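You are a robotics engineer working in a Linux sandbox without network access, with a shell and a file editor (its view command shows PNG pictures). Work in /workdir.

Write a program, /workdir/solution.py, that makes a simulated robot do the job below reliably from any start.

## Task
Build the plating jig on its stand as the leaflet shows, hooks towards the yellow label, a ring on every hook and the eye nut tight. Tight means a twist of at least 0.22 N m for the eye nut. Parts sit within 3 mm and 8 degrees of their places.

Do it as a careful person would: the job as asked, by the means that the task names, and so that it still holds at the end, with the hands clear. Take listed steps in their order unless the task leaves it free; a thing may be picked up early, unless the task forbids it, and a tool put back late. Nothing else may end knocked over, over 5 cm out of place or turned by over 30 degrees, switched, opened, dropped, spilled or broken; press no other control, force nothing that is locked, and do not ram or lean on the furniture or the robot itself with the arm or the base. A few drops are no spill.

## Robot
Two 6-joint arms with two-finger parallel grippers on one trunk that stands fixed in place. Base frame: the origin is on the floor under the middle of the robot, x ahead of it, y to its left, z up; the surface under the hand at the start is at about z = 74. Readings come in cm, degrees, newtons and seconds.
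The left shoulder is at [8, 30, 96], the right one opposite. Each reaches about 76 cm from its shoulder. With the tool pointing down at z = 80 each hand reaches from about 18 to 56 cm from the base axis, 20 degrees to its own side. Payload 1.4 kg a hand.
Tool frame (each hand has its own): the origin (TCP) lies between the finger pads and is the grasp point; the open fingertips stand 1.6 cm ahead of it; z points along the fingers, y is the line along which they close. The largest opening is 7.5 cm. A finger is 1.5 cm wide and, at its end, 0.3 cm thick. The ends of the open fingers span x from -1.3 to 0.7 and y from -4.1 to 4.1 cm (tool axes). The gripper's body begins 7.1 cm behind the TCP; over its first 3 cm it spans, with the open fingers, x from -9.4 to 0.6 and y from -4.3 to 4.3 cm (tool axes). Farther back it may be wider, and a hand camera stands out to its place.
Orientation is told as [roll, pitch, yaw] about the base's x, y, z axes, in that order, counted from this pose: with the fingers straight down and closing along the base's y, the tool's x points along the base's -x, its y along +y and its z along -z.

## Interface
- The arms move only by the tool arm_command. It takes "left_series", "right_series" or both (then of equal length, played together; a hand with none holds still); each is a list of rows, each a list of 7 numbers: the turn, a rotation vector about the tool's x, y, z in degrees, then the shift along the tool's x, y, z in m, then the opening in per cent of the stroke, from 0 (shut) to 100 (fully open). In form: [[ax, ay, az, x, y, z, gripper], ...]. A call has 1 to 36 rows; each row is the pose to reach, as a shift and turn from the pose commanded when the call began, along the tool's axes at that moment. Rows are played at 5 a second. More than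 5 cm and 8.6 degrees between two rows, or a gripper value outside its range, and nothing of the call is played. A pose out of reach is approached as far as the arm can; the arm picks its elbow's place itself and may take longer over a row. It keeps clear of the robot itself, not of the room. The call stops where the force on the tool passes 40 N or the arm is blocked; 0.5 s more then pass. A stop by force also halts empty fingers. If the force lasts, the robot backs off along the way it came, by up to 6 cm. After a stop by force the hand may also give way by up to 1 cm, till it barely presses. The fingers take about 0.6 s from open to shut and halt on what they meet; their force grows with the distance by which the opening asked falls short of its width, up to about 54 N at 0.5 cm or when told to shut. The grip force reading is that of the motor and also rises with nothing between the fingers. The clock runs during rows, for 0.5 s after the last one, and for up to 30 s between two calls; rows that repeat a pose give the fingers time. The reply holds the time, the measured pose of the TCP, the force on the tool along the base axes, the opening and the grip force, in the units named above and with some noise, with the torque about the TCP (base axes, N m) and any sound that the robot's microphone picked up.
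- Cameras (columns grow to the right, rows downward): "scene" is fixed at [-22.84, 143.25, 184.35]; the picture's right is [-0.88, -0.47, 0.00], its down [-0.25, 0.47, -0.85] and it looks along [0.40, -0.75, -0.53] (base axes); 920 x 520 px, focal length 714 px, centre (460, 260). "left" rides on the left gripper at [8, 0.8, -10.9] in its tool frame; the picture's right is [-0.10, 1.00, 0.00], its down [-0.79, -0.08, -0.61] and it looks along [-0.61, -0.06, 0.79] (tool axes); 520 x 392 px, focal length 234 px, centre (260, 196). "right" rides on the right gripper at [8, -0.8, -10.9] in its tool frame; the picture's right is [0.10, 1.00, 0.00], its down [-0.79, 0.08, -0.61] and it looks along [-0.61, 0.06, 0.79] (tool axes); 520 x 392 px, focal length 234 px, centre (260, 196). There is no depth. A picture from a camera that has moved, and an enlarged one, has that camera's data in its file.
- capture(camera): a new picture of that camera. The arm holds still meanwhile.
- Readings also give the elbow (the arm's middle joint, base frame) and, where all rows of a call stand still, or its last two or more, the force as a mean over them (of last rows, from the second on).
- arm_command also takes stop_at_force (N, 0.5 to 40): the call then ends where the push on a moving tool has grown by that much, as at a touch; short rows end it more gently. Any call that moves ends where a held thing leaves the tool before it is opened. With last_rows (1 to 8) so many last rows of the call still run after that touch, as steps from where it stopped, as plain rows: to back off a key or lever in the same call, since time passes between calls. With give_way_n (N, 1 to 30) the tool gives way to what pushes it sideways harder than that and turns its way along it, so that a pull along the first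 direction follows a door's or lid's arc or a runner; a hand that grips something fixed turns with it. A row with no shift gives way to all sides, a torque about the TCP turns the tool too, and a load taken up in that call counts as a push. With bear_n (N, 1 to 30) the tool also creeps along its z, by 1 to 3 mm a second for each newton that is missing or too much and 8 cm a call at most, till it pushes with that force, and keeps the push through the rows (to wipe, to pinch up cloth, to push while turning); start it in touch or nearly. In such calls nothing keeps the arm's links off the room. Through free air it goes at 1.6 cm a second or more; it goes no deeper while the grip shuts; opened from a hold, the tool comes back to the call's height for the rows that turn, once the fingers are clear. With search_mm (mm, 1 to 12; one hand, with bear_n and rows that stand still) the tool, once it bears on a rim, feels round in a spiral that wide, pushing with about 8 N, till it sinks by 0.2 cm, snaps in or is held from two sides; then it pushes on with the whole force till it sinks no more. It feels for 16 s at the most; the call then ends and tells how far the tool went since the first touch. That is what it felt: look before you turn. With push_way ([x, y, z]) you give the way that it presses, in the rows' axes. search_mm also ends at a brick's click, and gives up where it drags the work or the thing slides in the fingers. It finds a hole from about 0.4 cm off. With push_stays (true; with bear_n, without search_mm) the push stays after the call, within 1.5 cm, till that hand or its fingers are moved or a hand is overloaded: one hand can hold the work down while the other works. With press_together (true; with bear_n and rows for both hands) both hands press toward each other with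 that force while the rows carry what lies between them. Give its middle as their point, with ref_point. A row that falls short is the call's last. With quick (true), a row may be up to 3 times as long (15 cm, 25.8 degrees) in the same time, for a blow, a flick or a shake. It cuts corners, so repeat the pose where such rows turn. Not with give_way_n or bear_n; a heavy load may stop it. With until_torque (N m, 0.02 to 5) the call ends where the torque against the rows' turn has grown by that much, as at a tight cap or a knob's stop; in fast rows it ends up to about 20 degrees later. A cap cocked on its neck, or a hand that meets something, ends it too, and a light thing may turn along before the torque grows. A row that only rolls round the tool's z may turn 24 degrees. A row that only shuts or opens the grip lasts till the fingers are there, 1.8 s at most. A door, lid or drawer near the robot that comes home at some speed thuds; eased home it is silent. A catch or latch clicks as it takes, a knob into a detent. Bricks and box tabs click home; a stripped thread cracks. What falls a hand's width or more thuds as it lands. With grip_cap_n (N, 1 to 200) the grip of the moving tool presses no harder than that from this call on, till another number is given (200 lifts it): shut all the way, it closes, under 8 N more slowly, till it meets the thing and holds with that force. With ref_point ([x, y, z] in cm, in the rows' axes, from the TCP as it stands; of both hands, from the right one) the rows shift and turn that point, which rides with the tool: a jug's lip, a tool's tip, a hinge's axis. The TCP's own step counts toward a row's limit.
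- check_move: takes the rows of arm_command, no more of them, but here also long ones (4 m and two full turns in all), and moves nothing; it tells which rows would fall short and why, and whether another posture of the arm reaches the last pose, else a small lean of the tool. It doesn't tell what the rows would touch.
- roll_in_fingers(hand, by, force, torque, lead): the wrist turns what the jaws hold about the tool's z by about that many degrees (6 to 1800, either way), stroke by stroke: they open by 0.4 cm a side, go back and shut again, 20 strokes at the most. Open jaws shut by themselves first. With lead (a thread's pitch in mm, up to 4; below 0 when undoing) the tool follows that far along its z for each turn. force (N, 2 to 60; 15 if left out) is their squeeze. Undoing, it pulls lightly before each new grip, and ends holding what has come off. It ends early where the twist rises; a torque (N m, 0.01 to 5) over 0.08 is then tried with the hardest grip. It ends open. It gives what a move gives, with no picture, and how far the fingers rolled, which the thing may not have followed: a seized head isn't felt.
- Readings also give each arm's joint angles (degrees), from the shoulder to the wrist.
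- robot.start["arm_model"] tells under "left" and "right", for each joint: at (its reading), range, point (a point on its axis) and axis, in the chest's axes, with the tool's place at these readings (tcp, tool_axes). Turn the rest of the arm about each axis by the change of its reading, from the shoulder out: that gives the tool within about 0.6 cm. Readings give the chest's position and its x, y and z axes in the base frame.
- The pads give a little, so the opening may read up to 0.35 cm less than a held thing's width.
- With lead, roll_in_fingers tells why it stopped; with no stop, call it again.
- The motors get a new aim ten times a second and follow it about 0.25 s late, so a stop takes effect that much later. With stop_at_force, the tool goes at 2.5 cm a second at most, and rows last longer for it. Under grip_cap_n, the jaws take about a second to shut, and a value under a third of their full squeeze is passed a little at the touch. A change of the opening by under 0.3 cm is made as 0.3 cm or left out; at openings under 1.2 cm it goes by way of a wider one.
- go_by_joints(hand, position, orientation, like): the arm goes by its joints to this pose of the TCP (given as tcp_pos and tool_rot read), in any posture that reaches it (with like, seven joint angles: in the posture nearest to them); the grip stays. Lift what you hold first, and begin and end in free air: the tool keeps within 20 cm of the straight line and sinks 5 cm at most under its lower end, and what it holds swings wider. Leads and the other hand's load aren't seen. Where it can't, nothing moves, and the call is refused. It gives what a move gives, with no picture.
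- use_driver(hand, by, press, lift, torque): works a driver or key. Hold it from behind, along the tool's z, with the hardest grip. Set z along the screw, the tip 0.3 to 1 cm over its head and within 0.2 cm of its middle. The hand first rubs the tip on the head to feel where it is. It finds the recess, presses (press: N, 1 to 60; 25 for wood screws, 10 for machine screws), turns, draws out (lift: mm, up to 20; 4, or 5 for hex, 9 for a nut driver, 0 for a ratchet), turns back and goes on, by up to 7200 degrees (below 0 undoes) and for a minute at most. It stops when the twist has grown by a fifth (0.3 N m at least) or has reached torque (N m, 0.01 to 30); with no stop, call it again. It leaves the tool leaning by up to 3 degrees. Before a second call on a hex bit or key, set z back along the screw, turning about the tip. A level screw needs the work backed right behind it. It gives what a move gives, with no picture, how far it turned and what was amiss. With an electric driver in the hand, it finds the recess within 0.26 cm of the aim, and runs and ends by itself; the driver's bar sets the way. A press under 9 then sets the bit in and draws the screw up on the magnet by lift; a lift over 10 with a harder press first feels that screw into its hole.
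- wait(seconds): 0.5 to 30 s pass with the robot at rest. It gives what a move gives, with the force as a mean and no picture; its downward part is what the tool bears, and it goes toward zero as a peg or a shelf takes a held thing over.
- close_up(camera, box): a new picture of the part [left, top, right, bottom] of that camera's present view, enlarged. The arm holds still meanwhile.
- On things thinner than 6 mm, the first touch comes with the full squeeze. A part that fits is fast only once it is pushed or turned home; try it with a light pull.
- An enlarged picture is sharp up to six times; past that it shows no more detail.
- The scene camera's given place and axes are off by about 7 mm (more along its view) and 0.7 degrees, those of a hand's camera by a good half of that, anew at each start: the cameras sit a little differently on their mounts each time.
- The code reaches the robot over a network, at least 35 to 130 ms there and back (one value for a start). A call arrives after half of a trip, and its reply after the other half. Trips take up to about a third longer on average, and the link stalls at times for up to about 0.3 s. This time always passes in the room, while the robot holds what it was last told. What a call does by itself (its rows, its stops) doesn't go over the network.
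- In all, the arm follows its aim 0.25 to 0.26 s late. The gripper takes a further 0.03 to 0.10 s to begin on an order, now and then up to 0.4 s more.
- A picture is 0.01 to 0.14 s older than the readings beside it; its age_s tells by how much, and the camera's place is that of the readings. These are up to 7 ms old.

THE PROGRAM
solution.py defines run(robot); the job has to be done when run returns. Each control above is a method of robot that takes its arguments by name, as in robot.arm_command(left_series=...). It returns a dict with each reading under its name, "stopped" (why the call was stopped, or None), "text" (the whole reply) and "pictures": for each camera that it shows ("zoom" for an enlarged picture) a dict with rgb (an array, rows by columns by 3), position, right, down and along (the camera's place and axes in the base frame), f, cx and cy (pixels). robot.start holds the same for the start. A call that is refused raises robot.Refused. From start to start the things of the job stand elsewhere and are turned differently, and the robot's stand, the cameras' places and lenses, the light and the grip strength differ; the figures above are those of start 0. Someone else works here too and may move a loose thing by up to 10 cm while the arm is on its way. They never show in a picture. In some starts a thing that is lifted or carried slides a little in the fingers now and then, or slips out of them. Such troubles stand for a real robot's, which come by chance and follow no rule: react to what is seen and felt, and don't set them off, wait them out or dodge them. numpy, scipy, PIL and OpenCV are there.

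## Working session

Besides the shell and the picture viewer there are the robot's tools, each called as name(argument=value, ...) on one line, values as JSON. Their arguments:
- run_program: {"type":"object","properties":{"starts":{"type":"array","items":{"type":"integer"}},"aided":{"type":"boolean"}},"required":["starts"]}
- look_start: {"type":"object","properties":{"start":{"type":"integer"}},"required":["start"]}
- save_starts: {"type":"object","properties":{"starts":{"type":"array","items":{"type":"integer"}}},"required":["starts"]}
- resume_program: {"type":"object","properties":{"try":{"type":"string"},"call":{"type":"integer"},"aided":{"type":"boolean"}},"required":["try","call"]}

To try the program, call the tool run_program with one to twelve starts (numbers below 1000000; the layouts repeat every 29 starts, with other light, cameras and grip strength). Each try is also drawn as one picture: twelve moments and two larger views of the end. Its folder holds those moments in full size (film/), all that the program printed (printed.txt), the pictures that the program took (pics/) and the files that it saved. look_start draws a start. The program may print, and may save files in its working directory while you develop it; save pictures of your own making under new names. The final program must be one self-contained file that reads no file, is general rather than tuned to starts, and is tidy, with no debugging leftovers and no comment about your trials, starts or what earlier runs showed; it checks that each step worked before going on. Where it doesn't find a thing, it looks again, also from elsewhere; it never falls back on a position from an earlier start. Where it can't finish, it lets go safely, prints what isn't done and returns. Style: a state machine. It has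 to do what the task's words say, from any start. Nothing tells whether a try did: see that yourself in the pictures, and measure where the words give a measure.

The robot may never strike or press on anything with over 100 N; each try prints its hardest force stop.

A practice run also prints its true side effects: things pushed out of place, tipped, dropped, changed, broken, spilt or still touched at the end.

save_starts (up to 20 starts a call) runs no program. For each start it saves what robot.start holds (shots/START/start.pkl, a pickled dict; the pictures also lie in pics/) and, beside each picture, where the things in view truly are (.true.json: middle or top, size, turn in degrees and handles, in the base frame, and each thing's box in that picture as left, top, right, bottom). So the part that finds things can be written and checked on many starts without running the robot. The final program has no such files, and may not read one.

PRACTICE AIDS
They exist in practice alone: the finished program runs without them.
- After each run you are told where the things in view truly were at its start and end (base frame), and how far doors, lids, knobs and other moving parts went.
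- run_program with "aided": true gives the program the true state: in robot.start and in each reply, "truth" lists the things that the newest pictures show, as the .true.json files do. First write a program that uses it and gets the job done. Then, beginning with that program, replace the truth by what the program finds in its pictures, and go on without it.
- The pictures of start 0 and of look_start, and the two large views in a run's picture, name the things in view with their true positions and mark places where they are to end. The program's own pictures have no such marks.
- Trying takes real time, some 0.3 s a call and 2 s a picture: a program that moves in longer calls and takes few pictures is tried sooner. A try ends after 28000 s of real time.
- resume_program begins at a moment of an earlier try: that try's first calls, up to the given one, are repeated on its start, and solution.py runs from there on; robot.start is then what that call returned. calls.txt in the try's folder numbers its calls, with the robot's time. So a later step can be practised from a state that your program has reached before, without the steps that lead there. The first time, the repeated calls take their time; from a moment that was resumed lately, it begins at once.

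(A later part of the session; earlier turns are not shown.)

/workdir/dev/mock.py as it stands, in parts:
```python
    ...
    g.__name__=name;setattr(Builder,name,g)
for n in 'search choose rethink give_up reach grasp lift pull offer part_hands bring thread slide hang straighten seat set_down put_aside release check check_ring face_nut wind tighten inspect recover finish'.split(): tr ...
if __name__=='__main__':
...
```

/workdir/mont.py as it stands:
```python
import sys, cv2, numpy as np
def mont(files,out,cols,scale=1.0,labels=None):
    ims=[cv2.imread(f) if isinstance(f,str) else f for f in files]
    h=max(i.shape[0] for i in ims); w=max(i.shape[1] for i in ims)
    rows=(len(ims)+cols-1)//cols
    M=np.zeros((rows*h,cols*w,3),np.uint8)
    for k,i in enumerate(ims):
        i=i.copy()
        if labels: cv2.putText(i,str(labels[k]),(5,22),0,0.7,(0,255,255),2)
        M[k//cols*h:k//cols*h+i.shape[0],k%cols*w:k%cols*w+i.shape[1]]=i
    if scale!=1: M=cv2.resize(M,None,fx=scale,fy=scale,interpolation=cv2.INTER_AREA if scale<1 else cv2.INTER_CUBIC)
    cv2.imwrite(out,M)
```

```bash
cd /workdir; sed -i "s/hang straighten seat/hang unhook review seat/" dev/mock.py; sed -n 945,1015p runs/024_start143/log.txt | cut -c1-170; (timeout 400 python /tmp/dbg.py 14 > /tmp/m14.txt 2>&1 &) ; cat /tmp/mv.py
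```

```text
[1028s c553] == reach cpu 108
[1032s c554]   mv l 14 at [35.79 13.02 80.78] miss [ 0.13  0.19 -0.12] 0.2 F [-0.1, 0.6, 1.3] w 2.67 0.1
[1032s c555]   p227 l f705 nut ok q0.96 n139 s3 [ 0.35 -0.1  -0.1   0.13 -0.04 -3.1 ]
[1032s c555] == grasp cpu 109
[1034s c556]   mv l 5 at [37.31 12.59 78.8 ] miss [-0.02 -0.01 -0.04] 0.3 F [-3.3, 0.5, 1.8] w 2.67 0.0
[1034s c557]   p228 l f636 nut ok q0.89 n114 s2 [ 0.15  0.05 -0.05  0.   -0.09  0.62]
[1036s c558]   mv l 6 at [38.3  12.49 77.69] miss [-0.05 -0.06  0.  ] 0.4 F [-1.9, 1.1, 2.1] w 2.67 0.0
[1038s c559]   grip (0, 4) 0.66 57.4
[1038s c559] == lift cpu 109
[1040s c560]   mv l 7 at [38.34 12.46 80.62] miss [-0.13  0.04 -0.14] 0.5 F [0.0, -0.9, -3.6] w 0.66 57.0
[1040s c561]   p229 l f593 nut ok q0.93 n88 s2 [-0.02  0.03 -0.11  0.11 -0.84  0.  ]
[1040s c561] == bring cpu 109
[1045s c562]   mv l 19 at [ 54.84  17.58 105.65] miss [ 0.    0.02 -0.19] 0.4 F [-6.1, 0.2, -5.1] w 0.66 56.9
[1045s c562] == thread cpu 109
[1049s c563]   mv r 17 at [ 40.15  -5.29 114.01] miss [ 0.14 -0.01  0.07] 0.4 F [-2.7, -1.8, -2.7] w 1.65 0.0
[1049s c564]   p230 l f678 stand NO q0.77 n13 s0 [ 0.01 -0.01  0.06 -0.01 -0.03  0.01]
[1049s c564]   p230 l f678 nut ok q0.95 n87 s0 [-0.04 -0.01  0.02  0.07 -0.03  0.29]
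[1049s c565]   p231 r f1159 stand NO q0.00 n9 s0 [-0.05  0.03 -0.18 -0.05  0.08 -0.03]
[1049s c565]   p231 r f1159 nut ok q0.77 n66 s1 [ 0.19  0.51 -0.31  1.66 -0.3  -2.99]
[1049s c565] !! thread: the nut does not show over the stud
[1049s c565] == recover cpu 110
[1051s c566]   grip (0,) 0.66 56.9
[1051s c566] == bring cpu 110
[1052s c567]   mv l 3 at [ 54.8   17.64 105.97] miss [-0.    0.09  0.04] 0.3 F [-4.5, 1.7, -4.1] w 0.66 57.2
[1052s c567] == thread cpu 110
[1052s c568]   p232 l f678 stand NO q0.91 n11 s0 [-0.04  0.05  0.06  0.01  0.    0.02]
[1052s c568]   p232 l f678 nut ok q0.94 n88 s1 [-0.14 -0.12  0.12 -1.21  0.42  1.4 ]
[1052s c569]   p233 r f1168 stand NO q0.91 n11 s0 [-0.01 -0.06  0.   -0.01  0.02 -0.04]
[1052s c569]   p233 r f1168 nut ok q0.79 n66 s0 [ 0.19  0.23 -0.09  0.26 -0.   -1.47]
[1052s c569] !! thread: the nut does not show over the stud
[1052s c569] == recover cpu 110
[1054s c570]   grip (0,) 0.66 57.0
[1054s c570] == bring cpu 110
[1056s c571]   mv l 5 at [ 54.79  17.56 105.85] miss [-0.03  0.01  0.  ] 0.2 F [-6.4, 3.7, -5.1] w 0.66 56.9
[1056s c571] == thread cpu 110
[1056s c572]   p234 l f669 stand NO q0.85 n13 s0 [ 0.02  0.05 -0.03  0.01 -0.    0.01]
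[1056s c572]   p234 l f669 nut ok q0.94 n90 s1 [ 0.02  0.   -0.03  0.19 -0.69  1.42]
[1056s c573]   p235 r f1159 stand NO q0.80 n10 s0 [ 0.01 -0.02 -0.09 -0.03  0.03 -0.04]
[1056s c573]   p235 r f1159 nut ok q0.85 n61 s1 [ 0.12  0.21 -0.1   0.05  0.35 -0.68]
[1056s c573] !! thread: the nut does not show over the stud
[1056s c573] == recover cpu 110
[1057s c574]   grip (0,) 0.66 56.9
[1057s c574] == bring cpu 110
[1059s c575]   mv l 4 at [ 54.86  17.49 105.88] miss [ 0.05 -0.07  0.  ] 0.3 F [-3.4, 3.5, -2.8] w 0.66 56.8
[1059s c575] == thread cpu 110
[1059s c576]   p236 l f664 stand NO q0.83 n12 s0 [ 0.07  0.05 -0.04  0.   -0.01  0.01]
[1059s c576]   p236 l f664 nut ok q0.96 n90 s0 [ 0.03  0.01 -0.01 -0.04 -0.42  0.42]
[1059s c577]   p237 r f1159 stand NO q0.90 n10 s0 [-0.01 -0.01 -0.09 -0.02  0.02 -0.03]
[1059s c577]   p237 r f1159 nut ok q0.86 n64 s1 [ 0.07  0.23 -0.09  0.1   0.24 -0.49]
[1059s c577] !! thread: the nut does not show over the stud
[1059s c577] == recover cpu 111
[1060s c578]   grip (0,) 0.66 56.8
[1060s c578] == bring cpu 111
[1063s c579]   mv l 9 at [ 54.69  17.44 105.7 ] miss [-0.12 -0.16 -0.2 ] 0.2 F [6.0, -1.9, 3.2] w 0.66 56.9
[1063s c579] == thread cpu 111
[1063s c580]   p238 l f683 stand ok q0.73 n15 s0 [ 0.07  0.02  0.16 -0.02 -0.07  0.  ]
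[1063s c580]   p238 l f683 nut ok q0.94 n95 s1 [-0.08 -0.    0.04 -0.12  0.41  0.66]
[1063s c581]   p239 r f1168 stand NO q0.00 n9 s0 [-0.32 -0.27 -0.02 -0.07  0.38 -0.15]
[1063s c581]   p239 r f1168 nut ok q0.60 n78 s1 [-0.05 -0.07 -0.11  0.05  0.03 -0.59]
[1066s c582]   mv l 7 at [ 54.89  17.63 104.7 ] miss [ 0.04  0.   -0.  ] 0.4 F [6.2, -1.9, 2.7] w 0.66 56.3
[1068s c583]   mv r 4 at [ 40.13  -2.36 113.42] miss [ 0.2   0.04 -0.09] 0.2 F [-2.6, -2.0, -2.1] w 1.65 0.0
[1068s c584]   p240 l f659 stand NO q0.00 n6 s0 [0. 0. 0. 0. 0. 0.]
[1068s c584]   p240 l f659 nut ok q0.91 n97 s0 [-0.03  0.    0.01 -0.18  0.16  0.15]
[1068s c585]   p241 r f1168 stand NO q0.90 n10 s0 [ 0.08 -0.06 -0.12 -0.04  0.04 -0.07]
[1068s c585]   p241 r f1168 nut ok q0.70 n76 s2 [ 0.35  0.42 -0.27  5.07 -3.29 -2.64]
[1071s c586]   mv l 13 at [ 55.05  17.81 103.38] miss [0.24 0.16 0.09] 0.7 F [1.0, -0.6, 0.9] w 0.66 57.1
[1071s c586] == release cpu 111
[1073s c587]   grip (2.0, 3) 1.96 0.1
[1075s c588]   mv l 7 at [ 52.7   18.19 106.66] miss [0.01 0.07 0.06] 0.3 F [0.0, 0.4, -2.5] w 1.96 0.0
[1075s c588] == check cpu 111
[1075s c589]   p242 l f552 stand NO q0.00 n0 s0 [0. 0. 0. 0. 0. 0.]
import sys;sys.path.insert(0,'/workdir')
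from mont import mont
run=sys.argv[1];ks=[int(k) for k in sys.argv[2:]]
mont([f'/workdir/runs/{run}/o{k:03d}.jpg' for k in ks],'/workdir/v/a.png',4 if len(ks)>6 else 3,0.8 if len(ks)>6 else 1,ks)
```

```bash
cd /workdir; cat /tmp/m14.txt | tail -30; wc -l src/*; ps aux | grep -c dbg.py
```

```text
   183 src/a_head.py
   218 src/b_shapes.py
   468 src/c_vision.py
   263 src/d_hand.py
   531 src/e_bench.py
   408 src/f_plan.py
   679 src/g_job.py
  2750 total
3
```

```bash
cd /workdir; cat src/g_job.py | sed -n 1,520p
```

```text
# ---------------------------------------------------------------- the job

FIRST_LOOKOUTS = ((52, 15), (52, 45), (52, -10))
LOOKOUTS = ((-17, 5), (-15, 35), (8, 33), (0, 0), (-15, -26), (2, -28), (10, -10), (-22, -8), (12, 14), (-5, 20))
AROUND = ((0, 0), (-10, 0), (0, 14), (0, -14), (10, 0))
IN_GRIP = spread(0.12, 0.03, 0.12, 1.0, 2.0, 1.0)
RING_IN_GRIP = spread(0.15, 0.04, 0.15, 5.0, 4.0, 3.0)
SLIDING = spread(0.4, 0.05, 0.4, 5.0, 10.0, 4.0)
DROPPED_IN_SLOT = spread(0.15, 1.2, 0.04, 2.0, 5.0, 1.0)
ASKEW = 6.5
FIRM_TWIST, ENOUGH_TWIST, FULL_TWIST = 0.15, 0.3, 0.35
PATIENCE, MOST_STEPS = 9, 800


def slant(ring):
    """Degrees by which a hanging ring is turned from its place; a round one may be spun at will."""
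    return math.degrees(np.linalg.norm(rotation_vector(ring.T[:3, :3]) * [ring.kind == "triangle ring", 1, 1]))


class Builder:
    """The state machine: each state does its step, checks it and returns the next state."""

    def __init__(self, robot):
        self.bench = Bench(robot)
        self.planner = Planner(self.bench)
        self.berths, self.given_up, self.to_review, self.inspected = [], [], [], False
        self.plan, self.goal, self.escape = None, None, []
        self.troubles = self.searches = 0
        self.swing, self.wound, self.undoing, self.firm, self.idle_twists = None, 0.0, False, False, [0.1]

    def run(self):
        state = self.survey
        for _ in range(MOST_STEPS):
            try:
                state = state()
            except (Trouble, ArithmeticError, LookupError, ValueError) as trouble:
                print(f"{state.__name__}: {trouble}")
                self.troubles += 1
                self.planner.failures += [] if self.plan is None else [(self.plan.hand, self.plan.hand.goal)]
                state = self.recover if self.troubles < 2 * PATIENCE else None
            if state is None:
                break
        self.finish()

    # ------------------------------------------------------------ finding

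    def near_stand(self, offset):
        return self.bench.all_of("stand")[0].world()[:2, 3] + offset

    def scan_spot(self, spot, fallen):
        """Scans a part of the table with a hand that can see it."""
        bench, (x, y) = self.bench, spot
        points = block((x - 4, x + 4), (y - 4, y + 4), (TABLE + 1,))
        for hand in bench.nearer_first(y):
            bench.park(hand.partner)
            if bench.go_and_see(hand, points, (28, 40) if fallen else (38, 52), (40, 75) if x > 45 else (58, 80),
                                left_out=bench.things, alone=True):
                bench.scan(hand, points, fallen)
                return

    def survey(self):
        bench = self.bench
        for hand in bench.hands:
            if hand.pose()[2, 3] < TABLE + 20:
                hand.line(shift(-8, 0, 14) @ hand.pose(), 1.0)
                bench.park(hand)
        for spot in FIRST_LOOKOUTS * 3:
            if not bench.all_of("stand"):
                self.scan_spot(spot + 2 * RANDOM.normal(size=2), False)
        for count, offset in enumerate(LOOKOUTS * 3 * len(bench.all_of("stand"))):
            if count < 5 or bench.missing():
                self.scan_spot(self.near_stand(offset) + RANDOM.normal(size=2) * count / 8, False)
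        return self.begin if bench.all_of("stand") and bench.all_of("leaflet") else None

    def begin(self):
        corners = np.vstack([carry(T, shape.corners) for shape, T in self.bench.solids()])
        self.bench.surveyed, self.bench.edges = True, ConvexHull(corners[:, :2]).equations
        stand = self.bench.all_of("stand")[0]
        nearer = min(self.bench.hands, key=lambda hand: apart(hand.origin, stand.world())[0])
        self.berths = post_berths(stand, nearer.origin[:3, 3])
        return self.choose

    def seek(self, thing):
        """Looks at a thing from up to three sides, with empty hands; says whether it is where it should be."""
        bench = self.bench
        for elevations, aside in (((12, 42), 0), ((40, 70), 25), ((20, 55), -25)):
            points = thing.corners()
            for hand in bench.nearer_first(points[0, 1]):
                azimuths = azimuth_of(points[0] - hand.origin[:3, 3]) / 2 + aside + np.array([-25, 25])
                if bench.go_and_see(hand, points, (22, 36), elevations, azimuths, [thing.parent, thing], alone=True):
                    if bench.look_at(hand, thing):
                        return True
                    break
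        return False

    def dropped_in(self, thing):
        """Looks whether a lost part has dropped into a berth, or a slot of the rack, right below it."""
        slots = [Berth(kind, rack, slot, None, DROPPED_IN_SLOT)
                 for kind, slot in RING_SLOTS for rack in self.bench.all_of("rack")]
        last_seen = thing.world()
        for berth in self.next_berths() + slots:
            if berth.kind == thing.kind and np.all(np.abs(berth.place() - last_seen)[:2, 3] < berth.catchment):
                thing.put(berth.anchor, berth.rest, berth.slack)
                if self.seek(thing):
                    if berth not in slots:
                        self.fill(berth, thing)
                    return
        thing.lose(last_seen)

    def search(self):
        """Looks for parts that have moved or fallen: where they were last, round there, then all over the table."""
        bench = self.bench
        self.searches += 1
        lost = [thing for thing in bench.things if thing.lost and not thing.sought]
        for thing in lost:
            self.dropped_in(thing)
            thing.sought = True
        kinds = {thing.kind for thing in lost} or set(bench.missing())
        spots = [thing.world()[:2, 3] + offset for thing in lost for offset in AROUND]
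        for spot in spots + [self.near_stand(offset) for offset in LOOKOUTS]:
            if kinds.intersection(bench.missing()):
                self.scan_spot(spot + self.searches * RANDOM.normal(size=2), True)
        for berth in self.berths:
            if berth.thing is not None and berth.thing.lost and berth.kind not in bench.missing():
                berth.thing = None
        return self.choose

    # ------------------------------------------------------------ choosing

    def empty_berths(self):
        return [berth for berth in self.berths if berth.thing is None and berth not in self.given_up]

    def next_berths(self):
        """The empty berths of the leaflet's next step."""
        empty = self.empty_berths()
        return [berth for berth in empty if berth is empty[0] or berth.kind == empty[0].kind in RING_KINDS]

    def loose(self, *kinds):
        """The parts of these kinds that are still to be used, nearest first."""
        placed = [berth.thing for berth in self.berths]
        parts = [thing for kind in kinds for thing in self.bench.all_of(kind)
                 if thing not in placed and not thing.tries["given up"]]
        return sorted(parts, key=lambda thing: thing.world()[0, 3])

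    def choose(self):
        berths = self.next_berths()
        if any(thing.lost and not thing.sought for thing in self.bench.things):
            return self.search
        if self.to_review and not any(berth.kind in RING_KINDS for berth in berths):
            return self.review
        if not berths:
            return None if self.inspected else self.inspect
        things = self.loose(berths[0].kind)
        if not things and self.searches < 2:
            return self.search
        if self.troubles >= PATIENCE:
            return self.give_up
        if things and things[0].kind == "nut" and things[0].support() == "stand":
            return self.face_nut
        self.planner.whim = np.clip(0.5 * (self.troubles - 1), 0, 2)
        plans = (self.planner.ring_plans(things, berths) if berths[0].kind in RING_KINDS else
                 self.planner.stack_plans(self.loose(*STACK_KINDS), self.empty_berths()))
        clearing = self.planner.clearing_plans(self.loose(*STACK_KINDS, *RING_KINDS))
        self.plan = next(filter(None, itertools.chain(clearing, plans)), None)
        return self.rethink if self.plan is None else self.reach

    def rethink(self):
        """No plan was found; postures that have failed get another chance."""
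        self.troubles += 1 if self.planner.failures else PATIENCE // 3
        self.planner.failures = []
        return self.choose

    def give_up(self):
        """Goes on without one ring; without a part of the stack nothing more can be built."""
        berths = self.next_berths()
        self.given_up += berths[:1] if berths[0].kind in RING_KINDS else self.berths
        if self.plan is not None and self.plan.thing.kind == berths[0].kind:
            self.plan.thing.tries["given up"] += 1
        self.troubles = 0
        return self.choose

    # ------------------------------------------------------------ picking

    def reach(self):
        """Brings the open hand before the part and looks whether that is still as planned."""
        bench, (hand, thing, grasp, hold, _) = self.bench, self.plan
        hand.opening, planned = hold.width + GAPE, thing.world() @ grasp
        bench.make_room(hand, planned @ shift(z=[-STAND_OFF, 0]))
        bench.travel(hand, planned @ shift(z=-STAND_OFF))
        thing.stir(0.3)
        if not bench.look_at(hand, thing):
            if thing.support() == "table" or thing.support() != "hand" and not self.seek(thing):
                thing.lose(thing.world())
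            raise Trouble(f"the {thing.kind} does not show before the hand")
        distance, angle = apart(planned, thing.world() @ grasp)
        if distance > 1.2 or angle > 12:
            raise Trouble(f"the {thing.kind} is not as it was seen")
        return self.grasp

    def grasp(self):
        hand, thing, grasp, hold, _ = self.plan
        self.escape = [hand.pose()]
        hand.line(thing.world() @ grasp @ shift(z=-1.5), 0.4)
        self.bench.look_at(hand, thing)
        T = shift(z=-0.12 * min(thing.tries["missed"], 2) * (thing.support() == "table")) @ thing.world() @ grasp
        hand.line(T, 0.2, free=False)
        back = unit(-T[:3, 2] + [0, 0, 0.5 * (thing.support() == "table")])
        hand.settle(T, 1.2 * back, np.array([0.2, 0.2, 0.2]))
        if np.linalg.norm(hand.miss(T)) > 0.6:
            hand.adrift = True
            raise Trouble(f"the fingers did not get round the {thing.kind}")
        error = step_of(inverse(hand.pose()) @ thing.world() @ grasp)
        if not max(hold.width - 0.5, 0.1) < hand.grip(0, 4) < hold.width + 0.4:
            thing.tries["missed"] += hand.width < hold.width
            raise Trouble(f"the {thing.kind} is not between the fingers")
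        thing.tries["missed"] = 0
        held, support = nudge(error * [1, 0, 1, 0, 1, 0]) @ inverse(grasp), thing.support()
        thing.put(hand.tool, held, in_own_axes(RING_IN_GRIP if thing.kind in RING_KINDS else IN_GRIP, held),
                  in_own_axes(SLIDING, held))
        hand.load, hand.hold, self.escape = thing, hold, []
        if support == "hand":
            return self.part_hands
        if not hold.lifts:
            return self.pull
        return self.unhook if support == "bar" else self.lift

    def lift(self):
        """Raises the part. A ring that binds in its slot is held loosely and wagged, or else left there."""
        hand, thing = self.plan.hand, self.plan.thing
        start = hand.pose()
        T = shift(z=LIFT) @ start
        hand.line(T, 0.3, free=False)
        if hand.miss(T)[2] < -LIFT / 2:
            hand.grip(0, 2, LOOSE_SQUEEZE)
            hand.stir_round(T, 0.35, 0.0)
            hand.grip(0, 3)
            thing.stir(0.7)
        if hand.miss(T)[2] < -LIFT / 2:
            hand.line(start, 0.2, free=False)
            hand.load, self.escape = None, [start @ shift(z=-STAND_OFF)]
            thing.lose(thing.world())
            raise Trouble(f"the {thing.kind} does not come up")
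        self.bench.look(hand, [thing])
        return self.bring

    def pull(self):
        self.goal = self.plan.berth.rest
        self.plan.hand.line(self.way_in()[-1], 0.25, free=False)
        return self.release

    def offer(self):
        """Holds a ring out for the other hand, which takes it in a way that suits a hook."""
        bench, (giver, ring, *_) = self.bench, self.plan
        ring.tries["offered"] += 1
        self.troubles += ring.tries["offered"] > 2
        found = self.planner.handover(giver, self.next_berths()) if ring.tries["offered"] % 5 else None
        if found is None:
            return self.put_aside
        joints, plan = found
        bench.park(plan.hand)
        bench.travel(giver, giver.frames(joints)[-1])
        held, (azimuth, elevation) = ring.T, bearing(ring.world()[:3, 0] * np.sign(ring.world()[1, 0] * giver.sign))
        if bench.go_and_see(plan.hand, ring.corners(), (20, 34), elevation + np.array([-35, 35]),
                            azimuth + np.array([-40, 40]), [ring]):
            ring.stir(0.5)
            bench.look(plan.hand, [ring])
        bench.look(giver, [ring])
        if apart(held, ring.T)[0] > 0.6:
            return self.offer
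        self.plan, bench.giver = plan, giver.parts() + [(CAMERA, giver.pose())]
        return self.reach

    def part_hands(self):
        taker, giver = self.plan.hand, self.plan.hand.partner
        giver.load, self.bench.giver = None, []
        giver.grip(giver.hold.width + LET_GO, 3)
        giver.line(giver.pose() @ shift(z=-2 * STAND_OFF), 0.3)
        self.bench.park(giver)
        self.bench.look(taker, [taker.load])
        return self.bring

    # ------------------------------------------------------------ placing

    def way_in(self):
        """The tool's poses on the way into the berth, by the newest beliefs."""
        return self.plan.berth.base() @ self.plan.berth.way @ self.goal @ inverse(self.plan.thing.T)

    def bring(self):
        """Carries the part to where the way into a berth begins."""
        hand, thing, _, _, berth = self.plan
        berths = [each for each in self.next_berths() if each.kind == thing.kind and self.troubles < PATIENCE]
        found = self.planner.deliver(hand, [berth] if berth.anchor is None else berths)
        if found is None:
            return self.offer if thing.kind in RING_KINDS and berths else self.put_aside
        berth, self.goal = found
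        self.plan = self.plan._replace(berth=berth)
        self.bench.make_room(hand, self.way_in()[:1])
        self.bench.travel(hand, self.way_in()[0])
        if berth.anchor is None:
            return self.set_down
        return self.hang if thing.kind in RING_KINDS else self.thread

    def watchers(self, points, azimuths, elevations, leeway):
        """The free hand, if it can be brought to see the points, if need be with some leeway, and the working one."""
        hand, thing, _, _, berth = self.plan
        other, left_out = hand.partner, [berth.anchor, thing]
        placed = any(self.bench.go_and_see(other, points, (22, 36 + wider / 3), elevations + wider * np.array([-0.3, 0.6]),
                                           azimuths + wider * np.array([-1, 1]), left_out) for wider in (0, leeway))
        return [other, hand] if placed else [hand]

    def watch_stud(self):
        """Looks at the stud and the part over it; says whether both showed."""
        hand, thing, _, _, berth = self.plan
        azimuths = np.sort(azimuth_of(hand.pose()[:, 2]) + hand.sign * np.array([50, 105]))
        points = carry(berth.base(), block((-0.7, 0.7), (-0.7, 0.7), (STUD_TOP - 2.5, STUD_TOP + 3)))
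        watchers = self.watchers(points, azimuths, (8, 35), 25)[::-1]
        return np.array([self.bench.look(each, [berth.anchor, thing], points) for each in watchers], bool).any(0).all()

    def thread(self):
        """Brings the part over the stud, then lowers it down the post."""
        hand, thing, _, _, berth = self.plan
        berth.anchor.stir(0.2)
        thing.stir(0.15)
        if not self.watch_stud():
            raise Trouble(f"the {thing.kind} does not show over the stud")
        tolerance = {"tube": 0.25, "bar": 0.15}.get(thing.kind, 0.08)
        for _ in range(3):
            T = self.on_post(berth.entry + 0.6)
            hand.line(T, 0.15)
            hand.settle(T, (0, 0, 1.2), np.array([tolerance, tolerance, 0.45]))
            self.watch_stud()
            if np.linalg.norm(hand.miss(self.on_post(0))[:2]) < 1.5 * tolerance:
                break
        self.escape = [self.way_in()[0]]
        if thing.kind == "nut":
            berth.rest, self.wound, self.undoing, self.firm = self.goal, 0.0, False, False
            self.lower(-0.25, 0.08, 0.5)
            return self.release
        self.lower(berth.entry - 1.0, 0.08, 0.6)
        return self.slide

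    def slide(self):
        """Takes the part past the post's shoulder and down to its berth."""
        hand, berth = self.plan.hand, self.plan.berth
        self.bench.make_room(hand, self.way_in())
        stages = [(berth.entry - 3.4, 0.12, 0.7)] * int(berth.entry > 3.5)
        stages += [(rise, 0.35, 1.5) for rise in berth.way[2:-1, 2, 3]] + [(0, 0.3, 0.4)]
        for stage in stages:
            if not self.lower(*stage):
                break
        return self.release

    def on_post(self, rise):
        """The tool's pose when the part is so high above its berth."""
        return self.plan.berth.base() @ shift(z=rise) @ self.goal @ inverse(self.plan.thing.T)

    def lower(self, rise, pace, tolerance):
        """Lowers the part and says whether it got there; where it catches, stirs it with more and more pressure.

        A part that jams below the post's shoulder is held loosely, so that it can straighten itself.
        """
        hand, T = self.plan.hand, self.on_post(rise)
        hand.line(T, pace, free=False)
        if hand.miss(T)[2] > tolerance and self.past_shoulder():
            hand.grip(0, 2, LOOSE_SQUEEZE)
            hand.line(T, 0.1, free=False)
        for radius, press in ((0.15, 0.7), (0.25, 1.5), (0.35, 2.0), (0.2, 4.0)):
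            if hand.miss(T)[2] > tolerance:
                hand.stir_round(T, radius, press)
        if hand.miss(T)[2] > tolerance and not self.past_shoulder():
            raise Trouble(f"the {self.plan.thing.kind} does not go down the post")
        return hand.miss(T)[2] <= tolerance

    def past_shoulder(self):
        return self.plan.hand.miss(self.on_post(self.plan.berth.entry - 3.0))[2] < 0

    def watch_hook(self, whole_bar=False):
        """Looks at bar and ring, first from the front; says for each look whether they showed."""
        _, ring, _, _, berth = self.plan
        bar, seen = berth.anchor, []
        points = np.vstack([ring.corners(), carry(berth.place(), ring.shape.corners)])
        for hand in self.watchers(points, (-40, 40), (8, 40), 12):
            if whole_bar:
                self.bench.look(hand, [bar.parent, bar], bar.corners())
            seen.append(self.bench.look(hand, [bar, ring], points, 2.5))
        return np.array(seen, bool)

    def way_over_hook(self):
        """The way in, but with the hook aimed at the middle of what the fingers leave open of the ring."""
        way, ring = self.way_in(), self.plan.thing
        outward = unit(self.goal[:3, :3] @ (carry(inverse(ring.T), (0, 0, 1.2)) * [0, 1, 1]))
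        return shift(*np.outer([0.3, 0.3, 0.3, 0.15, 0], self.plan.berth.base()[:3, :3] @ outward).T) @ way

    def hang(self):
        """Slips the ring over its hook and looks whether it is round it."""
        hand, ring, _, _, berth = self.plan
        bar = berth.anchor
        bar.stir(0.8)
        for share in (0.2, 0.7, 0.7):
            held = ring.T
            ring.stir(share)
            if not self.watch_hook(whole_bar=True).any(0).all():
                raise Trouble(f"the {ring.kind} does not show before its hook")
            if apart(held, ring.T)[0] < 0.5:
                break
        way = self.way_over_hook()
        self.bench.make_room(hand, way)
        self.escape = [way[0]]
        hand.line(way[1], 0.15)
        hand.settle(way[1], -1.2 * berth.base()[:3, 0], np.array([0.5, 0.25, 0.25]))
        self.escape = [way[2], way[0]]
        hand.trace(np.concatenate([between(hand.pose(), way[2]), between(way[2], way[3])]), 0.1, free=False)
        bar.stir(0.8)
        ring.stir(0.4)
        seen = self.watch_hook().any(0).all()
        x, y, z = (inverse(berth.base() @ berth.dip) @ ring.world())[:3, 3]
        if not seen or x < -0.65 or math.hypot(y, z) > 1.2:
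            raise Trouble(f"the {ring.kind} did not go over its hook")
        return self.seat

    def unhook(self):
        """A ring that hung askew has been gripped again; this takes it off its hook, to hang it anew."""
        hand, ring, _, _, berth = self.plan
        berth.thing, self.goal = None, pose((inverse(berth.base()) @ ring.world())[:3, :3], berth.rest[:3, 3])
        self.escape = list(self.way_over_hook()[[3, 2, 0]])
        self.back_out(0.12)
        ring.stir(1.0)
        self.bench.look(hand, [ring])
        return self.bring

    def seat(self):
        way = self.way_over_hook()
        self.escape = list(way[[3, 2, 0]])
        self.plan.hand.line(way[-1], 0.1, free=False)
        return self.release

    def set_down(self):
        self.plan.thing.stir(0.15)
        self.bench.look(self.plan.hand, [self.plan.thing])
        self.plan.hand.line(self.way_in()[-1], 0.2, free=False)
        return self.release

    def put_aside(self):
        """Sets the held part on a free spot of the table, to take it anew."""
        berth = self.planner.aside(self.plan.hand)
        if berth is None:
            raise Trouble(f"there is no room for the {self.plan.thing.kind}")
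        self.plan, self.troubles = self.plan._replace(berth=berth), self.troubles + 1
        return self.bring

    def release(self):
        hand, thing, _, hold, berth = self.plan
        hand.load, self.escape = None, [hand.pose() @ shift(z=-STAND_OFF)]
        thing.put(berth.anchor, berth.rest, berth.slack)
        hand.grip(hold.width + LET_GO, 3)
        self.back_out()
        return self.check_ring if thing.support() == "bar" else self.check

    def check(self):
        hand, thing, _, _, berth = self.plan
        if not (self.bench.look_at(hand, thing) or self.seek(thing)):
            thing.lose(thing.world())
            raise Trouble(f"the {thing.kind} does not show where it was put")
        if berth.anchor is None:
            thing.tries["moved"] += 1
        else:
            self.fill(berth, thing)
        return self.choose

    def check_ring(self):
        """A ring counts as hung when it shows from the front."""
        _, ring, _, _, berth = self.plan
        berth.anchor.stir(0.4)
        self.fill(berth, ring)
        self.to_review = sorted((each for each in self.berths if each.anchor is berth.anchor),
                                key=lambda each: each.rest[1, 3])
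        if not (self.watch_hook()[:-1, 1].any() or self.seek(ring)):
            ring.lose(ring.world())
            raise Trouble(f"the {ring.kind} is not on its hook")
        return self.choose

    def review(self):
        """Looks at a ring of a full bar from one side, in doubt from both; if it hangs askew, it is hung anew."""
        bench, berth, seen = self.bench, self.to_review.pop(), False
        ring, self.plan, self.troubles = berth.thing, None, 0
        if ring is None or ring.lost:
            return self.choose
        ring.put(berth.anchor, berth.rest, berth.slack)
        ring.stir(1.0)
        berth.anchor.stir(0.4)
        for hand in bench.nearer_first(berth.base()[1, 3]):
            if (not seen or slant(ring) > ASKEW - 2) and bench.go_and_see(
                    hand, ring.corners(), (20, 32), (10, 38), np.array([-13, 13]) - 45 * hand.sign,
                    [berth.anchor, ring], alone=True):
                seen = bench.look_at(hand, ring) or seen
        if not (seen or self.seek(ring)):
            ring.lose(ring.world())
        elif slant(ring) > ASKEW and ring.tries["askew"] < 2:
            ring.tries["askew"] += 1
            self.to_review.append(berth)
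            self.plan = self.planner.direct([ring], [berth])
        return self.choose if self.plan is None else self.reach

    def fill(self, berth, thing):
        """Books a part as placed; a bar brings four hooks. The nut counts only once it is tight."""
        if thing.kind != "nut":
            berth.thing, self.troubles, self.searches, self.inspected = thing, 0, 0, False
            self.planner.failures = []
        if thing.kind == "bar":
            kind = RING_KINDS[sum(each.kind == "bar" and each.thing is not None for each in self.berths) - 1]
            after = self.berths.index(berth) + 1
            self.berths[after:after] = [HookBerth(kind, thing, place) for place in HOOK_PLACES]

    def inspect(self):
        """Looks once more at every ring, as later steps may have knocked one off."""
        hooks = [berth for berth in self.berths if berth.kind in RING_KINDS and berth.thing is not None]
        for berth in sorted(hooks, key=lambda berth: berth.rest[1, 3]):
            ring, sought = berth.thing, berth.thing.lost
```

```bash
cd /workdir; cat src/g_job.py | sed -n 520,680p; cat /tmp/m14.txt
```

```text
            ring, sought = berth.thing, berth.thing.lost
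            ring.put(berth.anchor, berth.rest, berth.slack)
            berth.anchor.stir(0.4)
            if not self.seek(ring):
                ring.lose(ring.world())
                ring.sought = sought
        self.inspected = True
        return self.choose

    # ------------------------------------------------------------ the nut

    def round_stud(self, T, degrees):
        """Poses that carry T clockwise round the stud, sinking with the thread."""
        base, angles = self.plan.berth.base(), np.linspace(0, degrees, int(abs(degrees) / 3) + 1)
        return base @ shift(z=-THREAD_LEAD * angles / 360) @ turn("z", -angles) @ inverse(base) @ T

    def stroke(self):
        """Where the next stroke grips the nut's eye, flat or across, and how far it can turn from there."""
        nut, (_, pitch, middle, half, _), sense = self.plan.thing, self.swing, -1 if self.undoing else 1
        unused = (half + 5 + sense * (middle - azimuth_of(nut.world()[:, 0]))) % 90
        eye = carry(self.plan.berth.base(), (0, 0, nut.T[2, 3] + EYE_CENTRE))
        T = shift(*eye) @ pointing(middle + sense * (half + 5 - unused), pitch) @ shift(z=-0.2)
        return T, sense * max(2 * half - unused, 6)

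    def face_nut(self):
        """Brings an open hand before the nut on the stud."""
        self.back_out()
        nut = self.loose("nut")[0]
        self.swing = self.firm and self.planner.swing(nut, True) or self.planner.swing(nut, False)
        if self.swing is None:
            return self.rethink
        hand = self.swing.hand
        self.plan = Plan(hand, nut, None, Hold(None, WIDE_GAPE - GAPE, 0), self.next_berths()[0])
        hand.opening = WIDE_GAPE
        self.bench.park(hand.partner)
        self.bench.travel(hand, self.stroke()[0] @ shift(z=-STAND_OFF))
        self.bench.look_at(hand, nut)
        return self.wind

    def twist(self):
        return self.plan.hand.reply[self.plan.hand.side + "_wrist_torque"][2]

    def wind(self):
        """One stroke: the open hand swings back round the nut's eye, grips it and turns it."""
        hand, nut = self.plan.hand, self.plan.thing
        hand.line(self.stroke()[0], 1.0)
        self.escape = [hand.pose() @ shift(z=-STAND_OFF)]
        nut.stir(0.4)
        if not self.bench.look_at(hand, nut):
            nut.lose(nut.world())
            raise Trouble("the nut does not show on the stud")
        T, degrees = self.stroke()
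        distance, angle = apart(hand.pose(), T)
        if distance > 0.35 or angle > 5:
            hand.line(T, 0.5)
        else:
            T = shift(*-hand.miss(T)) @ hand.pose()
        if hand.grip(0, 3) < 0.3:
            raise Trouble("the nut is not between the fingers")
        before = hand.pose()
        ran = hand.trace(self.round_stud(T, degrees), 0.55, free=False, press=1.0,
                         until_torque=0.6 if self.undoing else 0.27)
        self.book_turn(before)
        if not self.undoing and (not ran or self.twist() > np.median(self.idle_twists) + 0.12):
            return self.tighten
        self.idle_twists += [] if self.undoing else [self.twist()]
        hand.grip(WIDE_GAPE, 3)
        self.undoing, self.firm = self.undoing and self.wound > -90 and ran, False
        return self.next_stroke()

    def next_stroke(self, afresh=False):
        if self.wound > 8 * 360 or self.plan.thing.tries["firm"] > 10:
            raise Trouble("the nut does not come tight")
        return self.face_nut if afresh or self.swing.flat else self.wind

    def book_turn(self, before):
        """Moves the nut by as much as the hand has turned it."""
        hand, nut, _, _, berth = self.plan
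        turned = (azimuth_of(before[:, 1]) - azimuth_of(hand.pose()[:, 1]) + 180) % 360 - 180
        nut.T = berth.rest = shift(z=-THREAD_LEAD * turned / 360) @ nut.T @ turn("z", -turned)
        self.wound += turned
        self.escape = [hand.pose() @ shift(z=-STAND_OFF)]

    def tighten(self):
        """Turns on in small steps and reads the twist, less what the arm's own friction shows as twist.

        The eye would twist out of a grip across it, so a nut that has come firm is gripped flat for the rest.
        """
        hand, nut, _, _, berth = self.plan
        before, twists = hand.pose(), [0.0]
        regrip = hand.width > 1.5 and self.planner.swing(nut, True) is not None
        path, spare = hand.solve(self.round_stud(before, 24)[1:])
        for goal in path[np.minimum.accumulate(spare) > 0]:
            hand.steer([goal] * 3, free=False)
            twists.append(self.twist() - np.median(self.idle_twists))
            slack = len(twists) > 3 and twists[-1] < max(max(twists) - 0.07, 0.08)
            if slack or twists[-1] > (FIRM_TWIST if regrip else FULL_TWIST):
                break
        hand.line(hand.pose(), 0.3, free=False)
        self.book_turn(before)
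        hand.grip(WIDE_GAPE, 3)
        self.firm = max(twists) > FIRM_TWIST
        if regrip or max(twists) < ENOUGH_TWIST - 0.01 * min(nut.tries["firm"], 5):
            nut.tries["firm"] += self.firm
            return self.next_stroke(afresh=regrip and self.firm)
        if self.wound < 540 and nut.T[2, 3] > NUT_SEAT + 0.25:
            self.undoing, self.firm = True, False
            raise Trouble("the nut binds above its seat")
        berth.thing, self.troubles = nut, 0
        self.back_out()
        return self.choose

    # ------------------------------------------------------------ when things go wrong, and the end

    def back_out(self, pace=0.25):
        """Leaves a tight place by the poses noted on the way in."""
        while self.escape:
            try:
                self.plan.hand.line(self.escape.pop(0), pace, free=False)
            except Trouble as trouble:
                print(f"backing out: {trouble}")

    def recover(self):
        """Backs out, then goes on with the part if it is still held."""
        if not self.berths:
            return self.survey
        if self.escape and self.plan.hand.load is None:
            self.plan.hand.grip(self.plan.hold.width + GAPE, 3)
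        self.back_out()
        self.bench.giver = []
        for hand in self.bench.hands:
            if hand.load is not None:
                hand.grip(0)
                self.plan = Plan(hand, hand.load, None, hand.hold, self.plan.berth)
                return self.bring if hand.hold.lifts else self.release
        return self.choose

    def finish(self):
        """Lets go of what is still held, takes the hands clear and tells what is not done."""
        self.bench.giver = []
        for hand in self.bench.hands:
            try:
                if hand.load is not None:
                    height, hand.load = hand.load.corners()[:, 2].min() - TABLE, None
                    hand.line(shift(z=-height) @ hand.pose(), 0.2, free=False, stop_at_force=20)
                    hand.grip(hand.hold.width + GAPE, 3)
                self.bench.park(hand)
            except Trouble as trouble:
                print(f"the {hand.side} hand is not clear: {trouble}")
        left = Counter(berth.kind for berth in self.berths if berth.thing is None or berth.thing.lost)
        if not self.berths:
            print("Not done: nothing is built, as the stand or the leaflet was not found.")
        elif left:
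            print("Not done:", ", ".join(f"{count} x {kind}" for kind, count in left.items()))
        else:
            print("The jig is built.")


def run(robot):
    Builder(robot).run()
```

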